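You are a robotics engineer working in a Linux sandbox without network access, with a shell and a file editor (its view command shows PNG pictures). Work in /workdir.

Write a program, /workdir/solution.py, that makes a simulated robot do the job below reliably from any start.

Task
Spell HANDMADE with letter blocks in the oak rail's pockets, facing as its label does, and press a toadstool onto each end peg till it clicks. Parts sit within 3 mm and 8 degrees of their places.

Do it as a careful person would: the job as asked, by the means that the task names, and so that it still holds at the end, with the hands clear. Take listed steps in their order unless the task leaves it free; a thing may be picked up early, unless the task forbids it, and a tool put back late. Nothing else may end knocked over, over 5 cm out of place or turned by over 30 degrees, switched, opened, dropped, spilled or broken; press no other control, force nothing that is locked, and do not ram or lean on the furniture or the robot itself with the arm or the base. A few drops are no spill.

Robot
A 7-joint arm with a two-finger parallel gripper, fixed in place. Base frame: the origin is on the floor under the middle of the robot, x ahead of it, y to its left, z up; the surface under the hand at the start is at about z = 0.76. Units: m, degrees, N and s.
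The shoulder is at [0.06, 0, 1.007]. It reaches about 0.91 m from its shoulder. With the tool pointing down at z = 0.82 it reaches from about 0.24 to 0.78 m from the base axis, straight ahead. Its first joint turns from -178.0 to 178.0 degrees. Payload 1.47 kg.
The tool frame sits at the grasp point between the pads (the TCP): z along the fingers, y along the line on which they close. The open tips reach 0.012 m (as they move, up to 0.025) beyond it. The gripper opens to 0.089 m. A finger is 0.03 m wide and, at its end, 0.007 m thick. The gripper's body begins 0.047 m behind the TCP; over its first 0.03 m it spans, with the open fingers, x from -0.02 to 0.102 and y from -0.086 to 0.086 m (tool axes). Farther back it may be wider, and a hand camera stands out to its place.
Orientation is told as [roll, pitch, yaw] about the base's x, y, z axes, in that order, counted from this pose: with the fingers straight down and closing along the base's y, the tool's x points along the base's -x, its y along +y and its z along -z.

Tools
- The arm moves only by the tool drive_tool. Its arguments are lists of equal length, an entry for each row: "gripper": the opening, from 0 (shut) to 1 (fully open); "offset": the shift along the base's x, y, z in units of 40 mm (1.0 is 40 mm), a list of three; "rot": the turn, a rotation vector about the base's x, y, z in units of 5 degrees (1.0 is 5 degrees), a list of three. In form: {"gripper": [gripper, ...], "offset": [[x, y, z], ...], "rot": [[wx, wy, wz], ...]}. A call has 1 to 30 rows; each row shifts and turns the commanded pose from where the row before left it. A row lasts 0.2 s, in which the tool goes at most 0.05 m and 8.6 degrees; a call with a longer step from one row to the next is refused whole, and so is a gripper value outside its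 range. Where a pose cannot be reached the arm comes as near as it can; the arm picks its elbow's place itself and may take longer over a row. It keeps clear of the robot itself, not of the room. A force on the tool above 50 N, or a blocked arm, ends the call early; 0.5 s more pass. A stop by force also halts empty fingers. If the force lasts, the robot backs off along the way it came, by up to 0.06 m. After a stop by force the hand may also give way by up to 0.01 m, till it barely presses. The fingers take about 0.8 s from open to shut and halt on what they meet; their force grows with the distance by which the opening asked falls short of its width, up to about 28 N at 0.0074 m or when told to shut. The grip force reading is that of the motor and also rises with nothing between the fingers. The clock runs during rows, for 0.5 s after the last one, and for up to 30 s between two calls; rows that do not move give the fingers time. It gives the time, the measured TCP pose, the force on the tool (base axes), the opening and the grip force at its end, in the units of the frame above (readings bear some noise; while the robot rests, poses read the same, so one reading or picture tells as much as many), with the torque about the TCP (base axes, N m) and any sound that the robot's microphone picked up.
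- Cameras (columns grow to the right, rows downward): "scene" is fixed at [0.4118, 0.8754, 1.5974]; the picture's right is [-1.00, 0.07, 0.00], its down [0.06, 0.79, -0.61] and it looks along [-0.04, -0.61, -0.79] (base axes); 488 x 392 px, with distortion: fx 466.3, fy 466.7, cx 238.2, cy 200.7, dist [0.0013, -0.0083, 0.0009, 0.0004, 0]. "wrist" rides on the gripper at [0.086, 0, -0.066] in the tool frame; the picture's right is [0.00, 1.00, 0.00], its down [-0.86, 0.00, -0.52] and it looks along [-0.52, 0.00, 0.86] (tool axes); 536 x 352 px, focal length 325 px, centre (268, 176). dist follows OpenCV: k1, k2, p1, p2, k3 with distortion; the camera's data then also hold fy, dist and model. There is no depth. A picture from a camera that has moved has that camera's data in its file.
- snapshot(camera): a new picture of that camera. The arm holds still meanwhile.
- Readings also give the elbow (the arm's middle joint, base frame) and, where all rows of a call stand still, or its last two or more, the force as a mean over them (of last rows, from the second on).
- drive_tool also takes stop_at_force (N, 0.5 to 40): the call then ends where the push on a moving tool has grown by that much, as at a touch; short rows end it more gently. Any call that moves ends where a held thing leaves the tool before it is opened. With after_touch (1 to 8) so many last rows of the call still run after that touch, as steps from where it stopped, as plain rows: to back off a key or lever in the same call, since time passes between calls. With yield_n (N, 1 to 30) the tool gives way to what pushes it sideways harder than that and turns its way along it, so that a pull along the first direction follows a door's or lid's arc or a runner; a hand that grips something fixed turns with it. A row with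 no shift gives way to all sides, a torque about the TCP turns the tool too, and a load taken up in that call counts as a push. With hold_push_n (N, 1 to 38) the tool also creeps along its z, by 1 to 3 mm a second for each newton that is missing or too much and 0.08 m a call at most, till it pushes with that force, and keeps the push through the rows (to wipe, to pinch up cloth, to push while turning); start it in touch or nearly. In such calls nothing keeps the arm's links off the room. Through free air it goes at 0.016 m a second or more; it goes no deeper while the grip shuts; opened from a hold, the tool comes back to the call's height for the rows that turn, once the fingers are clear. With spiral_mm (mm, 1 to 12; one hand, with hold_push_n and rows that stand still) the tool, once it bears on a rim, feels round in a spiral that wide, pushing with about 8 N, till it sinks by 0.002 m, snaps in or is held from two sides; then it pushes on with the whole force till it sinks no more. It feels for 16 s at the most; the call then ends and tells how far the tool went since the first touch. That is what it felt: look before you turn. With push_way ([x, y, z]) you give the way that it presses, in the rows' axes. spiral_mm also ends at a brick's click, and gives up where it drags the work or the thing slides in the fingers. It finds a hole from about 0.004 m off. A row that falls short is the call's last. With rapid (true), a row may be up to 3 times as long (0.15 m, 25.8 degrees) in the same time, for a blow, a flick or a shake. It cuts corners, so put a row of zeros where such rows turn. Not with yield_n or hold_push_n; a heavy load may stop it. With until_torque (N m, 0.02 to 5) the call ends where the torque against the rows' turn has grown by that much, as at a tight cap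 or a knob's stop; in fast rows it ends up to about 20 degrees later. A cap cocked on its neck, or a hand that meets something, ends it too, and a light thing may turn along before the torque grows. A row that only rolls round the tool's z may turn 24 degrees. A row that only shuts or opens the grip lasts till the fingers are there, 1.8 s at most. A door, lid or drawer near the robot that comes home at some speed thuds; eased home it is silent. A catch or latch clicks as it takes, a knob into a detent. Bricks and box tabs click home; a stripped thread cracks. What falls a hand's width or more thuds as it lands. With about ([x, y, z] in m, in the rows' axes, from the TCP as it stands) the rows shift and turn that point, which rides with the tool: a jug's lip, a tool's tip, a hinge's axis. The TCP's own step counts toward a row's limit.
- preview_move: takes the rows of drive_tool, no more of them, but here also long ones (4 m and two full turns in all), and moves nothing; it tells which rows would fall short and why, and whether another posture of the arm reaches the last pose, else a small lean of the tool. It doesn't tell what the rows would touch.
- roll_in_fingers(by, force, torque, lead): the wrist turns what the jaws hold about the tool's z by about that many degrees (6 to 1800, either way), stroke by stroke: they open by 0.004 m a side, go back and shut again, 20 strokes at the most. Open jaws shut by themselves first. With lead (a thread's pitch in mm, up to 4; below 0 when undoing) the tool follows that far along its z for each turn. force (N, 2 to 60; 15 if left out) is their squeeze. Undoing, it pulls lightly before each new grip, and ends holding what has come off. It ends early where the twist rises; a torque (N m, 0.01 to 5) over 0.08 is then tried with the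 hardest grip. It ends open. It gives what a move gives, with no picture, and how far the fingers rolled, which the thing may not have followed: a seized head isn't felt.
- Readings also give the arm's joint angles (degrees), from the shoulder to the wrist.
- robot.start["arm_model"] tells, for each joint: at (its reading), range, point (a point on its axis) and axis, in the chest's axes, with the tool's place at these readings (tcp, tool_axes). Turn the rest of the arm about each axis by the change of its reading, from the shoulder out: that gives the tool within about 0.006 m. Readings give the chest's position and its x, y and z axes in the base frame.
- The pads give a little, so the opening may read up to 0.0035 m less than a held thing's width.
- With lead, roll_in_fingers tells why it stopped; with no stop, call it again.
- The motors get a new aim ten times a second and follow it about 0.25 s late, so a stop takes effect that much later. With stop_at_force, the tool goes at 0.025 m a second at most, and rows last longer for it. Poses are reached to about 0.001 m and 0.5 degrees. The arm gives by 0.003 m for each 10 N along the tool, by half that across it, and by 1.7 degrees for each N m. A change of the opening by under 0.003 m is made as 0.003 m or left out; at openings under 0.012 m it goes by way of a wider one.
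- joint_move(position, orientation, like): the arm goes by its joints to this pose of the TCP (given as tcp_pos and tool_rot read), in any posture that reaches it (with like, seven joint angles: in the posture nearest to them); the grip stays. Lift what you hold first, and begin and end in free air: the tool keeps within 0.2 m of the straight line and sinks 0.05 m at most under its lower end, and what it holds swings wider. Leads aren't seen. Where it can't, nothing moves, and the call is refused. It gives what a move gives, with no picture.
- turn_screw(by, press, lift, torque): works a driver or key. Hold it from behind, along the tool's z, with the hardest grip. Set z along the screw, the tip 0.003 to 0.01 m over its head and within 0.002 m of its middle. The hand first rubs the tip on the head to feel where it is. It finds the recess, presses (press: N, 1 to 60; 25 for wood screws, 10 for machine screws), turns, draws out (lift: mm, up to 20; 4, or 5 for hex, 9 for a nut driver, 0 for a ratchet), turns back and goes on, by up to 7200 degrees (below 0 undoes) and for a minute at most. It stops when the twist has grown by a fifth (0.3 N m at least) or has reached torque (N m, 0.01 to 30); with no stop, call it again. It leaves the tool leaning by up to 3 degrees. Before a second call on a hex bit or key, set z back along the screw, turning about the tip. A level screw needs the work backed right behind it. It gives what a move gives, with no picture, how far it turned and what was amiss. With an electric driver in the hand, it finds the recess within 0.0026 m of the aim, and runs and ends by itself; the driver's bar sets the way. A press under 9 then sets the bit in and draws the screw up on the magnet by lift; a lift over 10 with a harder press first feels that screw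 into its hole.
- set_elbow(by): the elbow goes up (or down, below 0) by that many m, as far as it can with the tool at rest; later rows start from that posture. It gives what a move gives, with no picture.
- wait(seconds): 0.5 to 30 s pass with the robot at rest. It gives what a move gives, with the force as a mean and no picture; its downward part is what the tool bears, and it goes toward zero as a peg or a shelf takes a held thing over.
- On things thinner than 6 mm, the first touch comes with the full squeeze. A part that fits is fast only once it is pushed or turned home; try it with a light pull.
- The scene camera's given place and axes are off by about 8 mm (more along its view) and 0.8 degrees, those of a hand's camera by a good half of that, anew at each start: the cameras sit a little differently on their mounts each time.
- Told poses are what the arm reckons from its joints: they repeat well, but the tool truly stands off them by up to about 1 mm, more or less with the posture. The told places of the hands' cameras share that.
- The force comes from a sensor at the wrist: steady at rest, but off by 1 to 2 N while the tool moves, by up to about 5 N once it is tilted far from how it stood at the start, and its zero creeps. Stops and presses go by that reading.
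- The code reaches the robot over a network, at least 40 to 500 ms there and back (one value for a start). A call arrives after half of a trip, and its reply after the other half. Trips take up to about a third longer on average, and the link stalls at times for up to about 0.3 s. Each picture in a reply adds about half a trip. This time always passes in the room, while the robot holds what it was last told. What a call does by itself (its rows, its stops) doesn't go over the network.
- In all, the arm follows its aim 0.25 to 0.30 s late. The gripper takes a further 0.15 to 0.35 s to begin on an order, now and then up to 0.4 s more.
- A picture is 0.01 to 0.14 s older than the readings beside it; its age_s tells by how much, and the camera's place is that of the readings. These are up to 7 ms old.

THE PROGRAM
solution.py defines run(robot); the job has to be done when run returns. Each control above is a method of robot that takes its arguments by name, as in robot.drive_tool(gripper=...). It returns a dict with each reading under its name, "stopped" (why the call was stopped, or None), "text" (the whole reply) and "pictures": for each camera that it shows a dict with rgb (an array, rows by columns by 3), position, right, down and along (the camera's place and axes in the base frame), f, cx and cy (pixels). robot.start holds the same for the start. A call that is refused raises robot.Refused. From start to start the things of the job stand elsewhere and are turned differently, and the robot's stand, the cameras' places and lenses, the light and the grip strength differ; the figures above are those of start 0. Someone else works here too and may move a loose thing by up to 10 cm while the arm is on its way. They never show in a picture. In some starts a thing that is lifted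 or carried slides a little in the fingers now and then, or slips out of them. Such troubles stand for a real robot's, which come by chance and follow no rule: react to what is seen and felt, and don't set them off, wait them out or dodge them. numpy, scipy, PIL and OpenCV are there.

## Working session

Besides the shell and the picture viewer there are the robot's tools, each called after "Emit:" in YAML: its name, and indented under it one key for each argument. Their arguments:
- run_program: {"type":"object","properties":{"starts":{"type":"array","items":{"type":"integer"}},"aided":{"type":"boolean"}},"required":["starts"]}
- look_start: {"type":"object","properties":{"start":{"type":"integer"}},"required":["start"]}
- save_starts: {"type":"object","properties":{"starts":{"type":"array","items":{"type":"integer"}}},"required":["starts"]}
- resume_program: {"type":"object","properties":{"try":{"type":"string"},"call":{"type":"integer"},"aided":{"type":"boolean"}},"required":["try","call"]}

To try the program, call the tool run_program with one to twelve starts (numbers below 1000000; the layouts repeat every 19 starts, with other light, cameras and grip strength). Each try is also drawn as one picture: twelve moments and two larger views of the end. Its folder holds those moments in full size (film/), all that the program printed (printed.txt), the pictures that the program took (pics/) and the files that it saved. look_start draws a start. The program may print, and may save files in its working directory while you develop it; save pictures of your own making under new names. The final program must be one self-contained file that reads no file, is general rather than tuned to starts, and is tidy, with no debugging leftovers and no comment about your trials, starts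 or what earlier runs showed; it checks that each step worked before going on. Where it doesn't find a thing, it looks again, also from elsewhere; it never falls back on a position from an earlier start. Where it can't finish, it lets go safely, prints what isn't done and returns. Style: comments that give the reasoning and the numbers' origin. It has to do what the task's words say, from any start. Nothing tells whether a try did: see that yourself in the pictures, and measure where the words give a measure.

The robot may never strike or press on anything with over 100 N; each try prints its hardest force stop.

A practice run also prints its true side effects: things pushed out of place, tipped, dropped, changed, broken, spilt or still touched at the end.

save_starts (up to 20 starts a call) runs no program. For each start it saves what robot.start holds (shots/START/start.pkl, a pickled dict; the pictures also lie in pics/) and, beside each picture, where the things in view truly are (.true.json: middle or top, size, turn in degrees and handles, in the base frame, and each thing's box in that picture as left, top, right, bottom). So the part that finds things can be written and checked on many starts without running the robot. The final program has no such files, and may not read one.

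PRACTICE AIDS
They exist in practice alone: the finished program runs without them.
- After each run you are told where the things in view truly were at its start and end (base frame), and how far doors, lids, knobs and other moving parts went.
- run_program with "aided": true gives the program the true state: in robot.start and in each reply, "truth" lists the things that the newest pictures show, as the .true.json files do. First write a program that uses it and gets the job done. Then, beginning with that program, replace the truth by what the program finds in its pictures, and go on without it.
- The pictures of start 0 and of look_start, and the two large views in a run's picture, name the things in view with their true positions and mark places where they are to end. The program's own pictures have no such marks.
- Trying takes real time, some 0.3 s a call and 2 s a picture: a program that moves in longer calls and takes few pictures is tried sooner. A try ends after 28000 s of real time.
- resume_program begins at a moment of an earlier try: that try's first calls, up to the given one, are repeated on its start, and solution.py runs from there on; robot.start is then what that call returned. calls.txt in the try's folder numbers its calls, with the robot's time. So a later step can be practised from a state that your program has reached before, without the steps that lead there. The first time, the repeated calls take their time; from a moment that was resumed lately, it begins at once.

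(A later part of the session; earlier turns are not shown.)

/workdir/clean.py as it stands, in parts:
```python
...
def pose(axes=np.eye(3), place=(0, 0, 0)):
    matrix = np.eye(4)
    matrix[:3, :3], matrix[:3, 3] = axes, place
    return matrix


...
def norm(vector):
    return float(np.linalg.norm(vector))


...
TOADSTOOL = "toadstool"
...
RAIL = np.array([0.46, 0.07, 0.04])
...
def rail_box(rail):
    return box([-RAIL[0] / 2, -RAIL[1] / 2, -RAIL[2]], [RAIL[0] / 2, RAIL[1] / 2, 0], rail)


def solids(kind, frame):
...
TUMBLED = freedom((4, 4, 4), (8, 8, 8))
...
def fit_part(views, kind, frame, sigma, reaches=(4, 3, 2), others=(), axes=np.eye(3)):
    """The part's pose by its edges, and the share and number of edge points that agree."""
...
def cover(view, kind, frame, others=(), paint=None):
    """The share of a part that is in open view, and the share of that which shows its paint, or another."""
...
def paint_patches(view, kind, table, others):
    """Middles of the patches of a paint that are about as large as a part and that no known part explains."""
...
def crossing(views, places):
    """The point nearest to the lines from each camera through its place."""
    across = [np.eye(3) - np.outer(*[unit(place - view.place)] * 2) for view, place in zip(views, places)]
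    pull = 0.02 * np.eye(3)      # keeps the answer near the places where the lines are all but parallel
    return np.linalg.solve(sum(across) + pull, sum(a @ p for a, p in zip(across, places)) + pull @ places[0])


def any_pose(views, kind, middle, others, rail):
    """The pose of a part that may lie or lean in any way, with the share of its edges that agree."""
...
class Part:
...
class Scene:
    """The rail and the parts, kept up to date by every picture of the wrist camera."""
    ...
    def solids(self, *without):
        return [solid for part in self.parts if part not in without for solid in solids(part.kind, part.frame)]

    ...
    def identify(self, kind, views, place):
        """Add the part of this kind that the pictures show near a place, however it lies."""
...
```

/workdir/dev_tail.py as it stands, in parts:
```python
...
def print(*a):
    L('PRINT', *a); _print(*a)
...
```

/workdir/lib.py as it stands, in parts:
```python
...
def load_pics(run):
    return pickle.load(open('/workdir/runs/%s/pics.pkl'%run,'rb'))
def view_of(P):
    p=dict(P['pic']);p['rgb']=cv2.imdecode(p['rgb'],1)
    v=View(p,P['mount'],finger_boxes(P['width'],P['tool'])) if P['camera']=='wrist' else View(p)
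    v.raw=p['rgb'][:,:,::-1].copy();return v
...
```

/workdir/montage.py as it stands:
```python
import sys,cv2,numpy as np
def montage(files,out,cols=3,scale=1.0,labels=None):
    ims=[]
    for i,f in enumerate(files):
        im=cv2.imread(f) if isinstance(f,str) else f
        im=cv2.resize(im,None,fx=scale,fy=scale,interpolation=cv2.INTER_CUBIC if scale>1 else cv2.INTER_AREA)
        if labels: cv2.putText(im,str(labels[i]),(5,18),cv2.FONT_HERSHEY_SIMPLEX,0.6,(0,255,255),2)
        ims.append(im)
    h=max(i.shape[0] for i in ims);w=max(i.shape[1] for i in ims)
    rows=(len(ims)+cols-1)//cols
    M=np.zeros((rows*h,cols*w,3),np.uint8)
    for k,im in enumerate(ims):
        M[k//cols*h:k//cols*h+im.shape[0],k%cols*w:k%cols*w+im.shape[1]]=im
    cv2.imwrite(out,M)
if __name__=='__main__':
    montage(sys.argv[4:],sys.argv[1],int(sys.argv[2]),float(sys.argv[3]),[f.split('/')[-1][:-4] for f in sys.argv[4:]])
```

Emit:
run_program:
  starts: [9,2,4,5,8,10,12,13]
  aided: true

```text
start 9: the program ran to its end; ended at 352 s after 170 calls; force stops 0; side effects: none; picture: runs/040_start9/film.png
truly, at the start (base frame, m): oak sign rail middle [0.284, 0.401, 0.785], turned -45.0 degrees; red letter block middle [0.245, 0.246, 0.785], turned 125.0 degrees; blue letter block middle [0.1, 0.468, 0.785], turned 136.0 degrees; green letter block middle [-0.031, 0.612, 0.785], turned 14.0 degrees; orange letter block middle [0.297, 0.198, 0.785], turned 101.0 degrees; purple letter block middle [0.412, 0.398, 0.785], turned -47.0 degrees; blue letter block middle [0.482, 0.345, 0.785], turned -113.0 degrees; orange letter block middle [0.197, 0.37, 0.785], turned 69.0 degrees; pink letter block middle [0.516, 0.198, 0.785], turned -151.0 degrees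; wooden toadstool middle [0.092, 0.601, 0.783], turned -71.0 degrees; wooden toadstool middle [0.464, 0.114, 0.783], turned -99.0 degrees; teal letter block middle [0.155, 0.332, 0.785], turned -65.0 degrees; weighing bowl middle [0.604, 0.294, 0.783], turned -45.0 degrees
truly, at the end (base frame, m): oak sign rail middle [0.285, 0.401, 0.785], turned -45.0 degrees; red letter block middle [0.245, 0.246, 0.785], turned 125.0 degrees; blue letter block middle [0.1, 0.468, 0.785], turned 136.0 degrees; green letter block middle [-0.031, 0.612, 0.785], turned 14.0 degrees; orange letter block middle [0.297, 0.198, 0.785], turned 101.0 degrees; purple letter block middle [0.412, 0.398, 0.785], turned -47.0 degrees; blue letter block middle [0.482, 0.345, 0.785], turned -113.0 degrees; orange letter block middle [0.197, 0.37, 0.785], turned 69.0 degrees; pink letter block middle [0.5, 0.231, 0.771], turned -159.0 degrees; wooden toadstool middle [0.14, 0.543, 0.824], turned -56.0 degrees; wooden toadstool middle [0.429, 0.258, 0.824], turned 172.0 degrees; weighing bowl middle [0.606, 0.299, 0.783], turned -43.0 degrees; blue gift card middle [0.502, 0.424, 0.76], turned -54.0 degrees; cream gift card middle [0.385, 0.513, 0.76], turned -31.0 degrees; rubber stamp middle [0.654, 0.421, 0.799], turned -45.0 degrees; ink pad middle [0.584, 0.507, 0.768], turned -45.0 degrees
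toadstool: it slipped out of the fingers
toadstool: things aren't as they were last seen
toadstool: it slipped out of the fingers
RESULT [True, True]

start 2: the program ran to its end; ended at 403 s after 188 calls; force stops 0; side effects: none; picture: runs/040_start2/film.png
truly, at the start (base frame, m): oak sign rail middle [0.322, 0.378, 0.785], turned -45.0 degrees; red letter block middle [0.453, 0.103, 0.785], turned -93.0 degrees; blue letter block middle [0.106, 0.544, 0.785], turned -87.0 degrees; green letter block middle [0.292, 0.295, 0.785], turned -163.0 degrees; orange letter block middle [0.57, 0.143, 0.785], turned 151.0 degrees; purple letter block middle [0.442, 0.354, 0.785], turned -137.0 degrees; blue letter block middle [0.339, 0.255, 0.785], turned 177.0 degrees; orange letter block middle [0.128, 0.396, 0.785], turned -105.0 degrees; pink letter block middle [0.271, 0.203, 0.785], turned 149.0 degrees; wooden toadstool middle [0.068, 0.617, 0.783], turned -92.0 degrees; wooden toadstool middle [0.366, 0.191, 0.783], turned -121.0 degrees; bag of carded green buttons middle [0.323, 0.585, 0.765], turned -31.0 degrees; teal letter block middle [0.191, 0.297, 0.785], turned -65.0 degrees; cream gift card middle [0.421, 0.477, 0.76], turned -31.0 degrees; black letter block middle [0.042, 0.523, 0.785], turned -39.0 degrees; bag of carded blue buttons middle [0.233, 0.693, 0.765], turned -50.0 degrees
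truly, at the end (base frame, m): oak sign rail middle [0.322, 0.379, 0.785], turned -45.0 degrees; red letter block middle [0.453, 0.103, 0.785], turned -93.0 degrees; blue letter block middle [0.106, 0.544, 0.785], turned -87.0 degrees; orange letter block middle [0.57, 0.142, 0.785], turned 152.0 degrees; purple letter block middle [0.442, 0.354, 0.785], turned -137.0 degrees; blue letter block middle [0.338, 0.256, 0.785], turned 179.0 degrees; orange letter block middle [0.128, 0.396, 0.785], turned -105.0 degrees; pink letter block middle [0.271, 0.203, 0.785], turned 149.0 degrees; wooden toadstool middle [0.178, 0.522, 0.824], turned -82.0 degrees; wooden toadstool middle [0.465, 0.235, 0.824], turned 150.0 degrees; weighing bowl middle [0.641, 0.263, 0.783], turned -41.0 degrees; blue gift card middle [0.537, 0.389, 0.76], turned -54.0 degrees; cream gift card middle [0.421, 0.477, 0.76], turned -31.0 degrees; rubber stamp middle [0.689, 0.386, 0.799], turned -45.0 degrees; ink pad middle [0.62, 0.472, 0.768], turned -45.0 degrees; teal letter block middle [0.191, 0.297, 0.785], turned -65.0 degrees
toadstool: it slipped out of the fingers
toadstool: it doesn't stand as it should
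toadstool: it slipped out of the fingers
RESULT [True, True]

start 4: the program ran to its end; ended at 465 s after 211 calls; force stops 0; side effects: none; picture: runs/040_start4/film.png
truly, at the start (base frame, m): oak sign rail middle [0.423, 0.356, 0.785], turned -46.0 degrees; red letter block middle [0.649, 0.142, 0.785], turned -16.0 degrees; blue letter block middle [0.322, 0.335, 0.785], turned 87.0 degrees; green letter block middle [0.421, 0.247, 0.785], turned 100.0 degrees; orange letter block middle [0.332, 0.206, 0.785], turned 106.0 degrees; purple letter block middle [0.206, 0.454, 0.785], turned -159.0 degrees; blue letter block middle [0.229, 0.377, 0.785], turned -6.0 degrees; orange letter block middle [0.586, 0.138, 0.785], turned -54.0 degrees; pink letter block middle [0.522, 0.365, 0.785], turned -164.0 degrees; wooden toadstool middle [0.142, 0.421, 0.783], turned -26.0 degrees; wooden toadstool middle [0.416, 0.16, 0.783], turned 159.0 degrees; black letter block middle [0.148, 0.488, 0.785], turned -39.0 degrees; teal letter block middle [0.297, 0.262, 0.785], turned -65.0 degrees
truly, at the end (base frame, m): oak sign rail middle [0.423, 0.356, 0.785], turned -46.0 degrees; red letter block middle [0.649, 0.142, 0.785], turned -16.0 degrees; blue letter block middle [0.322, 0.335, 0.785], turned 87.0 degrees; green letter block middle [0.421, 0.247, 0.785], turned 100.0 degrees; orange letter block middle [0.332, 0.206, 0.785], turned 106.0 degrees; purple letter block middle [0.206, 0.454, 0.785], turned -159.0 degrees; blue letter block middle [0.229, 0.377, 0.785], turned -6.0 degrees; orange letter block middle [0.586, 0.138, 0.785], turned -54.0 degrees; wooden toadstool middle [0.619, 0.113, 0.783], turned 77.0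 degrees; weighing bowl middle [0.746, 0.223, 0.783], turned -45.0 degrees; blue gift card middle [0.643, 0.354, 0.76], turned -54.0 degrees; rubber stamp middle [0.795, 0.35, 0.799], turned -45.0 degrees; bead mug middle [0.891, 0.269, 0.807], turned -45.0 degrees; ink pad middle [0.726, 0.436, 0.768], turned -45.0 degrees; teal letter block middle [0.297, 0.262, 0.785], turned -65.0 degrees
toadstool: it slipped out of the fingers
toadstool: things aren't as they were last seen
toadstool: it slipped out of the fingers
toadstool: it slipped out of the fingers
toadstool: things aren't as they were last seen
toadstool: things aren't as they were last seen
toadstool: it slipped out of the fingers
toadstool: no grasp was found
toadstool: no grasp was found
toadstool: no grasp was found
RESULT [True, False]

start 5: the program ran to its end; ended at 666 s after 338 calls; force stops 0; side effects: none; picture: runs/040_start5/film.png
truly, at the start (base frame, m): oak sign rail middle [0.293, 0.411, 0.785], turned -44.0 degrees; red letter block middle [0.397, 0.168, 0.785], turned -38.0 degrees; blue letter block middle [0.086, 0.51, 0.785], turned -141.0 degrees; green letter block middle [-0.035, 0.604, 0.785], turned 169.0 degrees; orange letter block middle [0.273, 0.214, 0.785], turned 141.0 degrees; purple letter block middle [0.091, 0.735, 0.785], turned -142.0 degrees; blue letter block middle [0.265, 0.306, 0.785], turned 131.0 degrees; orange letter block middle [0.217, 0.357, 0.785], turned -76.0 degrees; pink letter block middle [0.429, 0.379, 0.785], turned 106.0 degrees; wooden toadstool middle [0.132, 0.43, 0.783], turned 4.0 degrees; wooden toadstool middle [0.559, 0.173, 0.783], turned 110.0 degrees; black letter block middle [0.007, 0.559,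 0.785], turned -39.0 degrees; teal letter block middle [0.155, 0.332, 0.785], turned -65.0 degrees; bag of carded green buttons middle [0.288, 0.62, 0.765], turned -31.0 degrees; bag of carded blue buttons middle [0.198, 0.728, 0.765], turned -50.0 degrees; cream gift card middle [0.385, 0.513, 0.76], turned -31.0 degrees
truly, at the end (base frame, m): oak sign rail middle [0.293, 0.411, 0.785], turned -44.0 degrees; red letter block middle [0.397, 0.168, 0.785], turned -38.0 degrees; blue letter block middle [0.086, 0.51, 0.785], turned -141.0 degrees; green letter block middle [-0.035, 0.604, 0.785], turned 169.0 degrees; orange letter block middle [0.273, 0.214, 0.785], turned 141.0 degrees; purple letter block middle [0.091, 0.735, 0.785], turned -142.0 degrees; blue letter block middle [0.265, 0.306, 0.785], turned 131.0 degrees; orange letter block middle [0.217, 0.357, 0.785], turned -76.0 degrees; pink letter block middle [0.429, 0.379, 0.785], turned 106.0 degrees; wooden toadstool middle [0.148, 0.553, 0.824], turned 22.0 degrees; wooden toadstool middle [0.438, 0.269, 0.824], turned 9.0 degrees; weighing bowl middle [0.601, 0.299, 0.783], turned -32.0 degrees; blue gift card middle [0.502, 0.424, 0.76], turned -54.0 degrees; cream gift card middle [0.385, 0.513, 0.76], turned -31.0 degrees; rubber stamp middle [0.654, 0.421, 0.799], turned -45.0 degrees; ink pad middle [0.584, 0.507, 0.768], turned -45.0 degrees
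toadstool: it slipped out of the fingers
toadstool: things aren't as they were last seen
toadstool: it slipped out of the fingers
toadstool: the fingers didn't close on it as they should
toadstool: the fingers didn't close on it as they should
toadstool: it slipped out of the fingers
toadstool: it slipped out of the fingers
toadstool: things aren't as they were last seen
toadstool: things aren't as they were last seen
toadstool: things aren't as they were last seen
toadstool: the fingers didn't close on it as they should
RESULT [True, True]

start 8: the program ran to its end; ended at 139 s after 71 calls; force stops 0; side effects: none; picture: runs/040_start8/film.png
truly, at the start (base frame, m): oak sign rail middle [0.357, 0.343, 0.785], turned -45.0 degrees; red letter block middle [0.417, 0.167, 0.785], turned -167.0 degrees; blue letter block middle [0.162, 0.576, 0.785], turned -150.0 degrees; green letter block middle [0.308, 0.291, 0.785], turned -32.0 degrees; orange letter block middle [0.524, 0.295, 0.785], turned -23.0 degrees; purple letter block middle [0.289, 0.222, 0.785], turned -145.0 degrees; blue letter block middle [0.37, 0.211, 0.785], turned 158.0 degrees; orange letter block middle [0.461, 0.338, 0.785], turned 51.0 degrees; pink letter block middle [0.467, 0.132, 0.785], turned -102.0 degrees; wooden toadstool middle [0.026, 0.525, 0.783], turned -140.0 degrees; wooden toadstool middle [0.561, 0.135, 0.783], turned -131.0 degrees; teal letter block middle [0.226, 0.262, 0.785], turned -65.0 degrees
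truly, at the end (base frame, m): oak sign rail middle [0.357, 0.343, 0.785], turned -45.0 degrees; red letter block middle [0.417, 0.167, 0.785], turned -167.0 degrees; blue letter block middle [0.162, 0.576, 0.785], turned -150.0 degrees; green letter block middle [0.308, 0.291, 0.785], turned -32.0 degrees; orange letter block middle [0.524, 0.295, 0.785], turned -23.0 degrees; purple letter block middle [0.289, 0.222, 0.785], turned -145.0 degrees; blue letter block middle [0.37, 0.211, 0.785], turned 158.0 degrees; orange letter block middle [0.461, 0.338, 0.785], turned 51.0 degrees; pink letter block middle [0.467, 0.132, 0.785], turned -102.0 degrees; wooden toadstool middle [0.214, 0.487, 0.824], turned -104.0 degrees; wooden toadstool middle [0.501, 0.2, 0.824], turned -117.0 degrees; weighing bowl middle [0.675, 0.223, 0.783], turned -45.0 degrees; blue gift card middle [0.573, 0.354, 0.76], turned -54.0 degrees; cream gift card middle [0.456, 0.442, 0.76], turned -31.0 degrees; rubber stamp middle [0.725, 0.35, 0.799], turned -45.0 degrees; ink pad middle [0.655, 0.436, 0.768], turned -45.0 degrees
RESULT [True, True]

start 10: the program ran to its end; ended at 767 s after 315 calls; force stops 0; side effects: none; picture: runs/040_start10/film.png
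truly, at the start (base frame, m): oak sign rail middle [0.4, 0.375, 0.785], turned -44.0 degrees; red letter block middle [0.574, 0.08, 0.785], turned 6.0 degrees; blue letter block middle [0.273, 0.374, 0.785], turned -168.0 degrees; green letter block middle [0.405, 0.186, 0.785], turned -104.0 degrees; orange letter block middle [0.328, 0.235, 0.785], turned 33.0 degrees; purple letter block middle [0.163, 0.583, 0.785], turned -148.0 degrees; blue letter block middle [0.529, 0.35, 0.785], turned -34.0 degrees; orange letter block middle [0.122, 0.429, 0.785], turned -132.0 degrees; pink letter block middle [0.622, 0.188, 0.785], turned 57.0 degrees; wooden toadstool middle [0.202, 0.353, 0.783], turned 149.0 degrees; wooden toadstool middle [0.517, 0.135, 0.783], turned -132.0 degrees; teal letter block middle [0.262, 0.297, 0.785], turned -65.0 degrees; black letter block middle [0.113, 0.523, 0.785], turned -39.0 degrees; bag of carded green buttons middle [0.394, 0.585, 0.765], turned -31.0 degrees; cream gift card middle [0.491, 0.477, 0.76], turned -31.0 degrees; bag of carded blue buttons middle [0.304, 0.693, 0.765], turned -50.0 degrees
truly, at the end (base frame, m): oak sign rail middle [0.4, 0.375, 0.785], turned -44.0 degrees; red letter block middle [0.574, 0.08, 0.785], turned 6.0 degrees; blue letter block middle [0.273, 0.374, 0.785], turned -168.0 degrees; green letter block middle [0.405, 0.186, 0.785], turned -104.0 degrees; orange letter block middle [0.328, 0.235, 0.785], turned 33.0 degrees; purple letter block middle [0.163, 0.583, 0.785], turned -148.0 degrees; blue letter block middle [0.529, 0.35, 0.785], turned -34.0 degrees; orange letter block middle [0.122, 0.429, 0.785], turned -132.0 degrees; pink letter block middle [0.622, 0.188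, 0.785], turned 57.0 degrees; wooden toadstool middle [0.255, 0.517, 0.824], turned -155.0 degrees; wooden toadstool middle [0.538, 0.201, 0.823], turned 114.0 degrees; bag of carded blue buttons middle [0.304, 0.693, 0.765], turned -50.0 degrees; black letter block middle [0.113, 0.523, 0.785], turned -39.0 degrees; bag of carded red buttons middle [0.279, 0.81, 0.765], turned -41.0 degrees; bag of carded green buttons middle [0.394, 0.585, 0.765], turned -31.0 degrees; thread spool middle [0.47, 0.697, 0.781], turned -45.0 degrees
truly, parts that move: embosser lever turns from 0 (shut) to 30 (open) degrees: -0 at the start, -0 to -0 on the way, -0 at the end
toadstool: it slipped out of the fingers
toadstool: none was found
toadstool: none was found
toadstool: none was found
RESULT [True, False]

start 12: the program ran to its end; ended at 421 s after 201 calls; force stops 0; side effects: none; picture: runs/040_start12/film.png
truly, at the start (base frame, m): oak sign rail middle [0.384, 0.397, 0.785], turned -46.0 degrees; red letter block middle [0.206, 0.415, 0.785], turned -130.0 degrees; blue letter block middle [0.128, 0.691, 0.785], turned -138.0 degrees; green letter block middle [0.315, 0.238, 0.785], turned 2.0 degrees; orange letter block middle [0.332, 0.321, 0.785], turned -29.0 degrees; purple letter block middle [0.118, 0.581, 0.785], turned 120.0 degrees; blue letter block middle [0.41, 0.256, 0.785], turned -1.0 degrees; orange letter block middle [0.135, 0.497, 0.785], turned 119.0 degrees; pink letter block middle [0.621, 0.134, 0.785], turned -8.0 degrees; wooden toadstool middle [0.045, 0.512, 0.783], turned -178.0 degrees; wooden toadstool middle [0.496, 0.048, 0.783], turned 19.0 degrees; teal letter block middle [0.226, 0.332, 0.785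], turned -65.0 degrees; blue gift card middle [0.573, 0.424, 0.76], turned -54.0 degrees; cream gift card middle [0.456, 0.513, 0.76], turned -31.0 degrees; weighing bowl middle [0.675, 0.294, 0.783], turned -45.0 degrees
truly, at the end (base frame, m): oak sign rail middle [0.384, 0.397, 0.785], turned -46.0 degrees; red letter block middle [0.206, 0.415, 0.785], turned -130.0 degrees; blue letter block middle [0.128, 0.691, 0.785], turned -138.0 degrees; green letter block middle [0.315, 0.238, 0.785], turned 2.0 degrees; orange letter block middle [0.332, 0.321, 0.785], turned -29.0 degrees; purple letter block middle [0.118, 0.581, 0.785], turned 120.0 degrees; blue letter block middle [0.41, 0.256, 0.785], turned -1.0 degrees; orange letter block middle [0.135, 0.497, 0.785], turned 119.0 degrees; pink letter block middle [0.621, 0.134, 0.785], turned -8.0 degrees; wooden toadstool middle [0.245, 0.544, 0.824], turned -175.0 degrees; wooden toadstool middle [0.524, 0.25, 0.824], turned -62.0 degrees; weighing bowl middle [0.675, 0.294, 0.783], turned -45.0 degrees; blue gift card middle [0.573, 0.424, 0.76], turned -54.0 degrees; rubber stamp middle [0.725, 0.421, 0.799], turned -45.0 degrees; ink pad middle [0.655, 0.507, 0.768], turned -45.0 degrees; cream gift card middle [0.456, 0.513, 0.76], turned -31.0 degrees
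toadstool: it slipped out of the fingers
toadstool: it slipped out of the fingers
toadstool: it slipped out of the fingers
toadstool: it slipped out of the fingers
RESULT [True, True]

start 13: the program ran to its end; ended at 318 s after 168 calls; force stops 0; side effects: none; picture: runs/040_start13/film.png
truly, at the start (base frame, m): oak sign rail middle [0.401, 0.491, 0.785], turned -45.0 degrees; red letter block middle [0.555, 0.465, 0.785], turned 88.0 degrees; blue letter block middle [0.224, 0.512, 0.785], turned 63.0 degrees; green letter block middle [0.41, 0.377, 0.785], turned -142.0 degrees; orange letter block middle [0.579, 0.204, 0.785], turned -158.0 degrees; purple letter block middle [0.24, 0.74, 0.785], turned -64.0 degrees; blue letter block middle [0.469, 0.325, 0.785], turned -55.0 degrees; orange letter block middle [0.286, 0.481, 0.785], turned -23.0 degrees; pink letter block middle [0.414, 0.284, 0.785], turned -102.0 degrees; wooden toadstool middle [0.115, 0.574, 0.783], turned 127.0 degrees; wooden toadstool middle [0.651, 0.278, 0.783], turned -151.0 degrees; teal letter block middle [0.297, 0.403, 0.785], turned -65.0 degrees; black letter block middle [0.148, 0.629, 0.785], turned -39.0 degrees
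truly, at the end (base frame, m): oak sign rail middle [0.401, 0.492, 0.785], turned -45.0 degrees; red letter block middle [0.555, 0.465, 0.785], turned 88.0 degrees; green letter block middle [0.41, 0.377, 0.785], turned -142.0 degrees; orange letter block middle [0.579, 0.204, 0.785], turned -158.0 degrees; purple letter block middle [0.24, 0.74, 0.785], turned -64.0 degrees; blue letter block middle [0.469, 0.325, 0.785], turned -55.0 degrees; pink letter block middle [0.414, 0.284, 0.785], turned -102.0 degrees; wooden toadstool middle [0.257, 0.634, 0.824], turned -177.0 degrees; wooden toadstool middle [0.546, 0.349, 0.824], turned 160.0 degrees; blue gift card middle [0.643, 0.495, 0.76], turned -54.0 degrees; weighing bowl middle [0.752, 0.376, 0.783], turned -46.0 degrees; cream gift card middle [0.527, 0.584, 0.76], turned -31.0 degrees; teal letter block middle [0.297, 0.403, 0.785], turned -65.0 degrees; ink pad middle [0.726, 0.578, 0.768], turned -45.0 degrees; rubber stamp middle [0.795, 0.492, 0.799], turned -45.0 degrees; bag of carded green buttons middle [0.429, 0.691, 0.765], turned -31.0 degrees
toadstool: it slipped out of the fingers
toadstool: it slipped out of the fingers
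RESULT [True, True]
```

```bash
cd /workdir && grep -n "PICK\|PRINT\|DROP\|IDENT\|EXAMINE\|SEARCH\|NEW\|GONE" runs/040_start10/log.txt | cut -c1-200 | head -60; cat show.py; grep -n "PIC " runs/040_start10/log.txt | sed -n 15,40p | tr '\n' ' '
```

```text
27:    NEW H [330.1 -89.5 -15. ][-0.  -0.  50.7]
28:    NEW E [288.7  21.8 -15. ][ -0.    0.  101.2]
29:    NEW toadstool [251.2 -89.9 -16.5][-0.   0.  44.3]
30:    NEW A [110.6  73.1 -15.1][-0.   0.  10.5]
31:    NEW N [ 135.6 -131.9  -15. ][ -0.    0.  120.8]
32:    NEW D [  46.  -149.9  -15. ][-0.  -0.  77.3]
33:    NEW F [ -45.1 -152.4  -15. ][ -0.    0.  -20.6]
34:    NEW A [-91.  -88.7 -15. ][   0.   -0. -123.]
35:    NEW W [-308.8  -94.4  -15. ][0.  0.  5.5]
36:    NEW D [-236.5 -156.   -15. ][ -0.   -0.  -88.9]
37:    NEW toadstool [-125.6 -154.7  -16.5][ 0.  -0.  44.3]
38:    NEW M [-315.2  -16.7  -15. ][  -0.     0.  -104.2]
53: PICK toadstool [-126.4 -154.8  -16.5][ 0.   0.  44.3] lean 0->0 w 0.038 0.054 tilt 0->0 goal [-203.     0.    23.5][  0.   0. 100.] 8 cpu 14
86: PICK toadstool [252.2 -90.5 -16.9][ 0.   0.  44.4] lean 0->0 w 0.038 0.054 tilt 0->0 goal [203.    0.   23.5][  -0.   -0. -120.] 9 cpu 16
96:DROP toadstool row 14 of 22
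97:PRINT toadstool: it slipped out of the fingers
100: SEARCH
103: EXAMINE
113: EXAMINE
123: SEARCH
129: EXAMINE
144: EXAMINE
157: EXAMINE
167: EXAMINE
189: EXAMINE
204: EXAMINE
216: EXAMINE
227:PRINT toadstool: none was found
230: SEARCH
235: EXAMINE
250: EXAMINE
263: EXAMINE
273: EXAMINE
295: EXAMINE
310: EXAMINE
322: EXAMINE
333:PRINT toadstool: none was found
336: SEARCH
341: EXAMINE
356: EXAMINE
369: EXAMINE
379: EXAMINE
401: EXAMINE
416: EXAMINE
428: EXAMINE
439:PRINT toadstool: none was found
"""show.py run cols zoom n n n ...: pictures with the parts as believed AFTER the picture"""
from lib import *
from montage import montage
P=load_pics(sys.argv[1]);ims=[];z=float(sys.argv[3]);ns=[int(a) for a in sys.argv[4:]]
for n in ns:
    v=view_of(P[n]);Q=P[min(n+1,len(P)-1)];E=[]
    if Q['rail'] is not None and P[n]['camera']=='wrist':
        parts=[(k,(P[n]['tool']@Q['in_hand'] if any(h2 and k2==k for k2,_,_,h2 in P[n]['parts']) and (h or norm(f[:3,3]-(P[n]['tool']@Q['in_hand'])[:3,3])<.03) else f)) for k,f,s,h in Q['parts'] if not h or any(h2 for _,_,_,h2 in P[n]['parts'])]
        sol=[solids(k,f) for k,f in parts]
        E=[rail_edges(v,Q['rail'],2,sum(sol,[]))]
        for i,(k,f) in enumerate(parts): E+=part_edges(v,k,f,2,sum(sol[:i]+sol[i+1:],[rail_box(Q['rail'])]))
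    ims.append(overlay(v,E,z=z))
montage(ims,'v/a.png',int(sys.argv[2]),1.0,ns)
59:  PIC 14 wrist 64:  PIC 15 wrist 68:  PIC 16 wrist 82:  PIC 17 wrist 88:  PIC 18 wrist 92:  PIC 19 wrist 102:  PIC 20 wrist 105:  PIC 21 wrist 109:  PIC 22 wrist 112:  PIC 23 wrist 115:  PIC 24 wrist 119:  PIC 25 wrist 122:  PIC 26 wrist 126:  PIC 27 wrist 128:  PIC 28 wrist 131:  PIC 29 wrist 135:  PIC 30 wrist 139:  PIC 31 wrist 141:  PIC 32 wrist 143:  PIC 33 wrist 146:  PIC 34 wrist 150:  PIC 35 wrist 154:  PIC 36 wrist 156:  PIC 37 wrist 159:  PIC 38 wrist 163:  PIC 39 wrist 
```

```bash
cd /workdir && cat src/e_parts.py
```

```text
# ---------------------------------------------------------------- seeing blocks and toadstools

ON_TABLE = freedom((6, 6, 0.3), (0.05, 0.05, 10))
TUMBLED = freedom((4, 4, 4), (8, 8, 8))
STEPS = np.array(list(itertools.product((0, -1, 1), repeat=3)))
GOOD_FIT = 0.6      # share of the edge points: a part bears out about 0.9, clutter of its colour under 0.55


def outline(view, hull):
    """Points 2.5 px apart along the silhouette of a convex body, with their outward normals."""
    pixels = view.project(hull)
    order = cv2.convexHull(pixels.astype(np.float32), returnPoints=False).ravel()
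    order = np.r_[order, order[0]]
    along = np.r_[0, np.cumsum(np.linalg.norm(np.diff(pixels[order], axis=0), axis=1))]
    at = np.arange(0.01, along[-1], max(2.5, along[-1] / 150))
    piece = np.searchsorted(along, at) - 1
    sides = np.diff(hull[order], axis=0)[piece]
    points = hull[order[piece]] + sides * ((at - along[piece]) / np.diff(along)[piece])[:, None]
    normals = unit(np.cross(sides, points - view.place))
    return points, normals * np.sign(((points - hull.mean(axis=0)) * normals).sum(axis=1))[:, None]


def creases(view, frame):
    """Points along those edges of a block where two faces meet that both look at the camera."""
    eye = apply(inverse(frame), view.place)
    facing = abs(eye) - BLOCK / 2 > 0.2 * norm(eye)
    points, normals = [np.zeros((0, 3))], [np.zeros((0, 3))]
    for axis in range(3):
        if facing[axis - 1] and facing[axis - 2]:
            line = np.tile(np.sign(eye) * (BLOCK / 2 - 0.00045), (8, 1))
            line[:, axis] = np.linspace(-0.35, 0.35, 8) * BLOCK[axis]
            points.append(apply(frame, line))
            normals.append(unit(np.cross(frame[:3, axis], points[-1] - view.place)))
    return np.concatenate(points), np.concatenate(normals)


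def silhouette(view, hull):
    return cv2.convexHull(np.clip(view.project(hull), -2000, 2000).astype(np.float32))


def beside(view, hull, points, gap):
    """Which points are seen at least so many pixels outside a body's silhouette."""
    shape = silhouette(view, hull)
    return np.array([cv2.pointPolygonTest(shape, tuple(map(float, p)), True) < -gap for p in view.project(points)])


def from_below(view, toadstool):
    return apply(inverse(toadstool), view.place)[2] < RIM_Z


def part_edges(view, kind, frame, reach, others=()):
    def seen(points, normals, paint):
        shown = view.shows(points, others, border=reach + 1)
        return Edges(view, points[shown], normals[shown], reach, inside=paint and view.paint(paint))

    if kind != TOADSTOOL:
        edges = [seen(*outline(view, apply(frame, BLOCK_HULL)), kind)]
        return edges + [seen(*creases(view, frame), None)] * (reach <= 4)
    # Seen from above its rim the cap hides some of the stem; from below it is the other way round.
    bodies = [(apply(frame, CAP_HULL), kind), (apply(frame, STEM_HULL), "stem")]
    (near, near_paint), (far, far_paint) = bodies[::-1] if from_below(view, frame) else bodies
    points, normals = outline(view, far)
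    clear = beside(view, near, points, 3)
    return [seen(*outline(view, near), near_paint), seen(points[clear], normals[clear], far_paint)]


def fit_part(views, kind, frame, sigma, reaches=(4, 3, 2), others=(), axes=np.eye(3)):
    """The part's pose by its edges, and the share and number of edge points that agree."""
    def measure(guess, reach):
        return [e for view in views for e in part_edges(view, kind, guess, reach, others)]

    fitted, edges = fit(frame, measure, sigma, reaches, axes)
    if kind == TOADSTOOL:
        # It is round, so a turn about its own axis means nothing.
        fitted = pose(levelling(frame[:3, 2], fitted[:3, 2]) @ frame[:3, :3], fitted[:3, 3])
    return (fitted, *support(edges))


def glyph_match(view, kind, plane, scale, slack):
    """How well the letter is found on a plane within some cells of its middle, and where."""
    cell = GLYPH_CELL * scale
    patch = view.flatten(view.ink, plane, [(GLYPH_HALF + slack) * cell] * 2, cell)
    glyph = GLYPHS[kind]
    _, match, _, at = cv2.minMaxLoc(cv2.matchTemplate(patch, glyph, cv2.TM_CCOEFF_NORMED))
    # Grain on a blank face may look like anything, but it is faint: ink is at least 0.12 lighter.
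    contrast = match * patch[at[1]:at[1] + len(glyph), at[0]:at[0] + len(glyph)].std() / glyph.std()
    return match * ramp(contrast, 0.03, 0.12), (np.array(at) - slack) * cell


def on_letter(view, kind, frame):
    """A block's pose shifted along a lettered face, by up to 12 mm, till the letter is where it is seen."""
    for face, scale in FACES if kind != TOADSTOOL else ():
        plane = frame @ face
        if unit(view.place - plane[:3, 3]) @ plane[:3, 2] > 0.3:
            match, shift = glyph_match(view, kind, plane, scale, 16)
            if match > 0.65:
                yield shifted(frame, plane[:3, :2] @ shift)


def read_letters(view, kind, frame, others=()):
    """For each flip and lettered face: the weighted match of the letter there, and the weight."""
    readings = np.zeros((len(FLIPS), len(FACES), 2))
    for (i, flip), (j, (face, scale)) in itertools.product(enumerate(FLIPS), enumerate(FACES)):
        plane = frame @ flip @ face
        sight = view.place - plane[:3, 3]
        # A letter that is squeezed to under 6 px can't be read; from 12 px on it is plain.
        weight = ramp(0.015 * scale * view.focal * (sight @ plane[:3, 2]) / (sight @ sight), 6, 12)
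        spots = np.array(list(itertools.product((-1, 0, 1), (-1, 0, 1), (0,)))) * 0.008 * scale
        if weight > 0 and view.shows(apply(plane, spots), others).all():
            readings[i, j] = weight * glyph_match(view, kind, plane, scale, 2)[0], weight
    return readings


def letter_evidence(readings):
    """For each flip: above 0 where letters are seen as they should be, below 0 where a face is blank."""
    match, weight = readings[..., 0], readings[..., 1]
    return ((match - 0.45 * weight) / np.maximum(weight, 1)).sum(axis=1)


def skin_in_view(view, kind, frames):
    """For one pose or many: the points of the painted surface, and how many pixels each takes up."""
    points, normals = SKINS[kind]
    axes = np.swapaxes(frames[..., :3, :3], -1, -2)
    points = points @ axes + frames[..., None, :3, 3]
    sight = view.place - points
    depth = np.maximum(-sight @ view.frame[:3, 2], 0.03)
    return points, np.maximum((normals @ axes * sight).sum(axis=-1), 0) * view.focal ** 2 / depth ** 3


def cover(view, kind, frame, others=(), paint=None):
    """The share of a part that is in open view, and the share of that which shows its paint, or another."""
    points, areas = skin_in_view(view, kind, frame)
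    if kind == TOADSTOOL and from_below(view, frame):
        areas = areas * beside(view, apply(frame, STEM_HULL), points, 0)
    shown = areas * view.shows(points, others)
    painted = shown * view.sample(view.paint(paint or kind), view.project(points))
    return shown.sum() / max(areas.sum(), 1e-9), painted.sum() / max(shown.sum(), 1e-9)


class Covering:
    """Scores many poses at once by how much paint, and how little else, their silhouettes take in."""

    def __init__(self, views, kind, others=()):
        self.layers = []
        for view in views:
            # Closing the mask makes letters and dots a part of the painted body.
            paint = cv2.morphologyEx(view.paint(kind), cv2.MORPH_CLOSE, np.ones((9, 9)))
            free = view.uncovered(others, margin=0)
            free[[0, -1]] = free[:, [0, -1]] = 0
            self.layers.append((view, kind, (2 * paint - 1) * free))
            if kind == TOADSTOOL:
                self.layers.append((view, "stem", (2 * view.paint("stem") - 1) * free * (1 - paint)))

    def best(self, frames, count):
        frames, score = np.array(frames), 0
        for view, body, gain in self.layers:
            points, areas = skin_in_view(view, body, frames)
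            score = score + (areas * view.sample(gain, view.project(points))).sum(axis=1)
        return frames[np.argsort(-score)[:count]]

    def climb(self, frame):
        """The best pose near by, found in ever smaller steps."""
        for size in (1, 1, 1, 0.5, 0.5, 0.5, 0.25, 0.25):
            for scale in (freedom((4, 4, 4), (0, 0, 0)), freedom((0, 0, 0), (10, 10, 10))):
                frame = self.best([moved(frame, size * scale * np.tile(step, 2), np.eye(3)) for step in STEPS], 1)[0]
        return frame


def dotted(view, frame):
    """Whether a red cap bears white dots, which tells it from spools, pens and the red block."""
    shape = silhouette(view, apply(frame, CAP_HULL * 0.92))
    inside = np.zeros(view.size[::-1], np.uint8)
    cv2.fillConvexPoly(inside, np.round(shape).astype(np.int32), 1)
    if not inside.any():
        return False
    white = (view.ink > np.median(view.ink[inside > 0]) + 0.3) & (inside > 0)
    sizes = cv2.connectedComponentsWithStats(white.astype(np.uint8))[2][1:, cv2.CC_STAT_AREA] / inside.sum()
    return ((sizes > 0.003) & (sizes < 0.08)).sum() >= 2 and white.sum() < 0.3 * inside.sum()


def peaks(image, least, spacing):
    tops = (image == cv2.dilate(image, np.ones((spacing, spacing)))) & (image > least)
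    rows, columns = np.nonzero(tops)
    return np.column_stack([columns, rows])[np.argsort(-image[rows, columns])]


def standing_guesses(view, kind, table, others):
    """Places where a part of this kind may stand upright on the table."""
    height = TOADSTOOL_HEIGHT if kind == TOADSTOOL else BLOCK[2]
    level = table + (0.7 * height if kind == TOADSTOOL else height)
    plane, span, cell = pose(place=view.on_level(view.size / 2, level)), np.array([0.4, 0.4]), 0.002
    free = view.uncovered(others)
    paint = view.flatten(view.paint(kind) * free, plane, span, cell)
    if kind == TOADSTOOL:
        score = cv2.GaussianBlur(paint, (0, 0), 5) - 0.6 * cv2.GaussianBlur(paint, (0, 0), 12)
        spots = peaks(score, 0.25, 9)
    else:
        ink = view.flatten(view.ink, plane, span, cell)
        blot = cv2.GaussianBlur(ink, (0, 0), 2.2) - cv2.GaussianBlur(ink, (0, 0), 4.5)
        unexplained = view.flatten(free, plane, span, cell) > 0.5
        spots = peaks(blot * (cv2.GaussianBlur(paint, (0, 0), 7) > 0.15) * unexplained, 0.015, 7)
    for spot in spots[:12]:
        place = apply(plane, [*(spot * cell - span), 0])
        if kind == TOADSTOOL:
            yield pose(place=[*place[:2], table + height / 2])
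            continue
        tries = [(*glyph_match(view, kind, pose(rot_z(yaw), place), 1.0, 7), yaw) for yaw in range(0, 360, 10)]
        match, shift, yaw = max(tries, key=lambda t: t[0])
        if match > 0.62:
            yield pose(rot_z(yaw), place) @ pose(place=[*shift, -height / 2])


def standing_parts(view, table, others):
    """The upright parts in a picture, other than those in the given boxes, as (kind, frame)."""
    found = []
    for kind in [*STROKES, TOADSTOOL]:
        # Letters take up more of the paint than dots do, and purple side faces look black beside yellow.
        plain = {TOADSTOOL: 0.57, "M": 0.28}.get(kind, 0.42)
        for guess in standing_guesses(view, kind, table, others):
            frame, share, count = fit_part([view], kind, guess, ON_TABLE, (5, 4, 3, 2), others)
            _, painted = cover(view, kind, frame, others)
            if kind == TOADSTOOL:
                marked = 0.4 if dotted(view, frame) else -1
            elif kind == "W" and cover(view, kind, frame, others, "M")[1] > plain / 3:
                continue      # an M seen from behind reads as a W, but its top is purple
            else:
                marked = letter_evidence(read_letters(view, kind, frame, others))[:2].max()
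            # A letter that is too small to read has to be made up for by a very true outline.
            if marked >= 0 and share > (GOOD_FIT if marked > 0.2 else 0.82) and count > 25 and painted > plain:
                found.append((marked + share + painted, kind, frame))
    kept = []
    for _, kind, frame in sorted(found, key=lambda f: -f[0]):
        if all(norm((frame - other)[:2, 3]) > 0.02 for _, other in kept):
            kept.append((kind, frame))
    return kept


def paint_patches(view, kind, table, others):
    """Middles of the patches of a paint that are about as large as a part and that no known part explains."""
    paint = cv2.morphologyEx(view.paint(kind), cv2.MORPH_CLOSE, np.ones((5, 5))) * view.uncovered(others)
    mask = cv2.morphologyEx((paint > 0.6).astype(np.uint8), cv2.MORPH_OPEN, np.ones((5, 5)))
    _, _, stats, middles = cv2.connectedComponentsWithStats(mask)
    for pixels, middle in zip(stats[1:, cv2.CC_STAT_AREA], middles[1:]):
        place = view.on_level(middle, table + 0.02)
        depth = (place - view.place) @ view.frame[:3, 2]
        # A block shows 750 to 2200 square mm; less if it is partly hidden, more if it lies on the rail.
        if 0.0003 < pixels * (depth / view.focal) ** 2 < 0.004 and depth < 0.5:
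            yield place


def crossing(views, places):
    """The point nearest to the lines from each camera through its place."""
    across = [np.eye(3) - np.outer(*[unit(place - view.place)] * 2) for view, place in zip(views, places)]
    pull = 0.02 * np.eye(3)      # keeps the answer near the places where the lines are all but parallel
    return np.linalg.solve(sum(across) + pull, sum(a @ p for a, p in zip(across, places)) + pull @ places[0])


def any_pose(views, kind, middle, others, rail):
    """The pose of a part that may lie or lean in any way, with the share of its edges that agree."""
    if kind == TOADSTOOL:
        turns = [rot_z(a) @ rot_x(b) for b in range(0, 181, 18) for a in range(0, 360, 15)]
        starts = [pose(axes, middle - axes[:, 2] * DOME_Z) for axes in turns]
    else:
        turns = itertools.product(range(0, 360, 15), range(0, 91, 15), range(0, 180, 15))
        starts = [pose(rot_z(a) @ rot_x(b) @ rot_z(c), middle) for a, b, c in turns if b or not c]
    covering, tried = Covering(views, kind, others), []
    for start in covering.best(starts, 150):
        if len(tried) < 8 and all(abs(np.diag(start[:3, :3].T @ other[:3, :3])).min() < 0.9 for other in tried):
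            tried.append(start)
    # It may also have come down in a pocket or on a peg, where the rail hides some of it.
    seats = [rail @ seat for _, seat in SLOTS if norm((rail @ seat)[:3, 3] - middle) < 0.045]
    fits = [fit_part(views, kind, guess, TUMBLED, (7, 5, 4, 3, 2), others + [rail_box(rail)])
            for guess in [*map(covering.climb, tried), *seats]]
    return max(fits, key=lambda f: f[1] * f[2])[:2]


def levelled(axes):
    """The axes turned so that the one nearest to the vertical is vertical."""
    k = abs(axes[2]).argmax()
    return levelling(axes[:, k] * np.sign(axes[2, k]), UP) @ axes


def resting(kind, axes, spot, table):
    """The pose of a part that is turned like this and rests on the table."""
    return pose(axes, [*spot[:2], table - (hull_points(kind) @ axes[2]).min()])
```

```bash
cd /workdir && python3 show.py 040_start10 3 1.0 20 21 22 24 25 26
```

```text
(no output)
```

View /workdir/v/a.png

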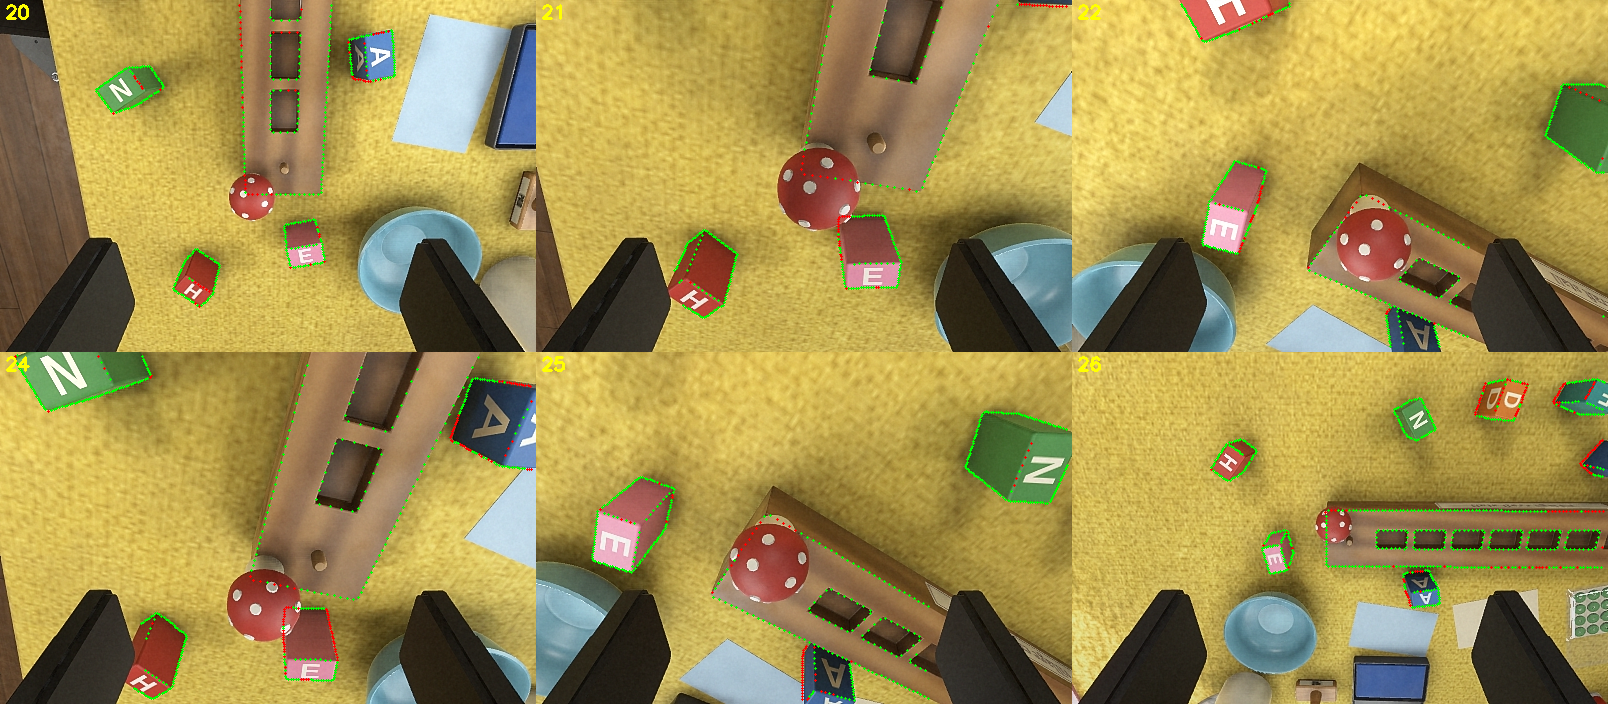

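```bash
cd /workdir && cat lib.py | head -60; cat > t47.py <<'E'
from lib import *
P=load_pics('040_start10')
for pair in ((21,22),(24,25)):
    views=[view_of(P[n]) for n in pair]; Q=P[pair[1]]
    rail=Q['rail']; table=rail[2,3]-RAIL[2]
    others=[s for k,f,_,_ in Q['parts'] for s in solids(k,f)]
    pat=[list(paint_patches(v,TOADSTOOL,table,others)) for v in views]
    print('patches',[[np.round(p,3) for p in ps] for ps in pat])
    truth=np.array([0.538,0.201,0.823])
    ps=[min(p,key=lambda q:norm(q-truth),default=None) for p in pat]
    if any(p is None for p in ps): continue
    mid=crossing(views,ps); print('mid',mid)
    frame,share=any_pose(views,TOADSTOOL,mid,others,rail)
    print(frame[:3,3],frame[:3,2],share,[cover(v,TOADSTOOL,frame,others+[rail_box(rail)]) for v in views])
    print(fit_part(views,TOADSTOOL,pose(place=truth),TUMBLED,(7,5,4,3,2),others+[rail_box(rail)]))
E
python3 t47.py; sed -n 100,125p runs/040_start10/log.txt | cut -c1-200
```

```text
import glob,pickle,sys,time
for f in sorted(glob.glob('/workdir/src/*.py'),key=lambda f:(f.split('/')[-1].split('_')[0])): exec(compile(open(f).read(),f,'exec'))
np.set_printoptions(suppress=True,precision=2,linewidth=200)
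cv2.setNumThreads(1)
NAMES={'red':'H','blue':'A','green':'N','orange':'D','purple':'M','pink':'E','teal':'F','black':'W','wooden':'toadstool'}
def true_things(tr):
    return [(NAMES[t['name'].split()[0]],pose(rot_z(t['yaw']),np.array(t['centre'])),t) for t in tr if 'letter' in t['name'] or 'toad' in t['name']]
def true_rail(tr):
    r=[t for t in tr if 'rail' in t['name']][0]; return pose(rot_z(r['yaw']),[*r['centre'][:2],0.8])
def load_pics(run):
    return pickle.load(open('/workdir/runs/%s/pics.pkl'%run,'rb'))
def view_of(P):
    p=dict(P['pic']);p['rgb']=cv2.imdecode(p['rgb'],1)
    v=View(p,P['mount'],finger_boxes(P['width'],P['tool'])) if P['camera']=='wrist' else View(p)
    v.raw=p['rgb'][:,:,::-1].copy();return v
def overlay(v,edges,centre=None,z=1.0,size=None):
    size=size or tuple(int(a*z) for a in v.size)
    c=v.size/2 if centre is None else centre
    M=np.array([[z,0,size[0]/2-z*c[0]],[0,z,size[1]/2-z*c[1]]])
    im=cv2.warpAffine(v.raw,M,size,flags=cv2.INTER_CUBIC)
    for e in edges:
        if len(e.points):
            for q,a in zip(v.project(e.points),e.agreeing()): cv2.circle(im,tuple(np.round(M@[*q,1]).astype(int).tolist()),1,(0,255,0) if a else (0,0,255),-1)
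    return im
patches [[array([0.56, 0.19, 0.78])], [array([0.54, 0.25, 0.78])]]
mid [0.54 0.2  0.83]
[0.54 0.2  0.82] [-0.  0.  1.] 0.9437229437229437 [(np.float64(1.0), np.float64(0.8705362905120204)), (np.float64(1.0), np.float64(0.8943298160146623))]
(array([[ 1.  ,  0.  , -0.  ,  0.54],
       [ 0.  ,  1.  ,  0.  ,  0.2 ],
       [ 0.  , -0.  ,  1.  ,  0.82],
       [ 0.  ,  0.  ,  0.  ,  1.  ]]), np.float64(0.948051948051948), 219)
patches [[array([0.57, 0.17, 0.78])], [array([0.55, 0.23, 0.78])]]
mid [0.54 0.2  0.83]
[0.54 0.2  0.82] [0. 0. 1.] 0.9313304721030042 [(np.float64(1.0), np.float64(0.8683069530594384)), (np.float64(1.0), np.float64(0.8658338569914659))]
(array([[ 1.  ,  0.  , -0.  ,  0.54],
       [ 0.  ,  1.  ,  0.  ,  0.2 ],
       [ 0.  , -0.  ,  1.  ,  0.82],
       [ 0.  ,  0.  ,  0.  ,  1.  ]]), np.float64(0.9184549356223176), 214)
 SEARCH
    go t=109.8 n=20  tcp [ 518.8  239.8 1000.8] F [-0.2, -0.1, 0.0] w 0.0889 J [ -16   14 -118]  
  PIC 20 wrist
 EXAMINE
    go t=112.0 n=4  tcp [533.5 196.3 893.5] F [-0.1, 0.0, 0.3] w 0.0889 J [ -15    6 -127]  
  PIC 21 wrist
    railfit [-0.5  0.8 -0.6][ 0.   0.  -0.1] share 0.86 n 78 cross 0.65 n 20 worth 45
    go t=119.4 n=30  tcp [546.  166.4 894.4] F [-0.3, -0.2, 0.1] w 0.0889 J [-47  15  96]  
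    go t=120.7 n=3  tcp [546.6 164.3 893.8] F [-0.1, 0.0, 0.2] w 0.0889 J [-51  17 110]  
  PIC 22 wrist
    railfit [-0.2  0.3  0.2][ 0.   0.  -0.1] share 0.91 n 98 cross 0.81 n 26 worth 71
    go t=124.1 n=9  tcp [ 563.6  195.4 1000.4] F [-0.2, -0.3, 0.2] w 0.0889 J [-45  -2  67]  
  PIC 23 wrist
 EXAMINE
    go t=130.7 n=26  tcp [505.9 222.8 892.8] F [-0.1, -0.1, 0.0] w 0.0889 J [ -21    6 -128]  
  PIC 24 wrist
    railfit [ 0.5 -0.7 -0.1][0.  0.  0.1] share 0.95 n 118 cross 0.82 n 28 worth 100
    go t=138.1 n=30  tcp [518.3 193.6 892.4] F [-0.3, -0.3, 0.1] w 0.0889 J [-52  15  97]  
    go t=139.4 n=3  tcp [519.6 191.6 892.7] F [-0.3, -0.2, 0.3] w 0.0889 J [-57  18 111]  
  PIC 25 wrist
    railfit [-0.6  0.1  0. ][0.  0.  0.1] share 0.90 n 143 cross 0.74 n 34 worth 101
    go t=142.2 n=6  tcp [ 500.   175.7 1075.6] F [0.0, -0.4, 0.0] w 0.0889 J [-68  10 147]  
  PIC 26 wrist
 SEARCH
    go t=149.8 n=30  tcp [ 590.2  129.4 1034.2] F [-0.2, 0.0, 0.0] w 0.0889 J [-32  11 -98]  
    go t=151.4 n=5  tcp [ 601.3  121.4 1028. ] F [-0.3, -0.2, 0.0] w 0.0889 J [ -27   11 -130]  
```

```bash
cd /workdir && cat > t47.py <<'E'
from lib import *
np.set_printoptions(precision=3)
P=load_pics('040_start10')
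for first,pair in ((20,(21,22)),(23,(24,25))):
    views=[view_of(P[n]) for n in pair]; Q=P[pair[1]]
    rail=Q['rail']; table=rail[2,3]-RAIL[2]
    others=[s for k,f,_,_ in Q['parts'] for s in solids(k,f)]
    places=list(paint_patches(view_of(P[first]),TOADSTOOL,table,others)); print('places',places)
    pat=[list(paint_patches(v,TOADSTOOL,table,others)) for v in views]
    print('patches',pat,[norm(p[0]-places[0]) for p in pat])
    sc=Scene(None); sc.rail=rail; sc.table=table
    for k,f,s,_ in Q['parts']:
        p=Part(k,f); p.slot=s; sc.parts.append(p)
    n=len(sc.parts); sc.identify(TOADSTOOL,views,places[0]); print(len(sc.parts)-n)
E
python3 t47.py; sed -n 1,214p src/c_view.py | grep -n "def on_level" -A6
```

```text
places [array([0.551, 0.185, 0.779])]
patches [[array([0.563, 0.186, 0.779])], [array([0.542, 0.246, 0.779])]] [0.012498805681533831, 0.06189508020804509]
0
places [array([0.523, 0.212, 0.78 ])]
patches [[array([0.575, 0.175, 0.78 ])], [array([0.55 , 0.235, 0.78 ])]] [0.06323830101507971, 0.03459465974843869]
0
70:    def on_level(self, pixels, height):
71-        rays = self.rays(pixels)
72-        return self.place + rays * (height - self.place[2]) / np.minimum(rays[..., 2:], -0.05)
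73-
74-    @staticmethod
75-    def sample(image, pixels):
76-        flat = np.clip(pixels, -10, 2000).astype(np.float32).reshape(-1, pixels.shape[-2], 2)
```

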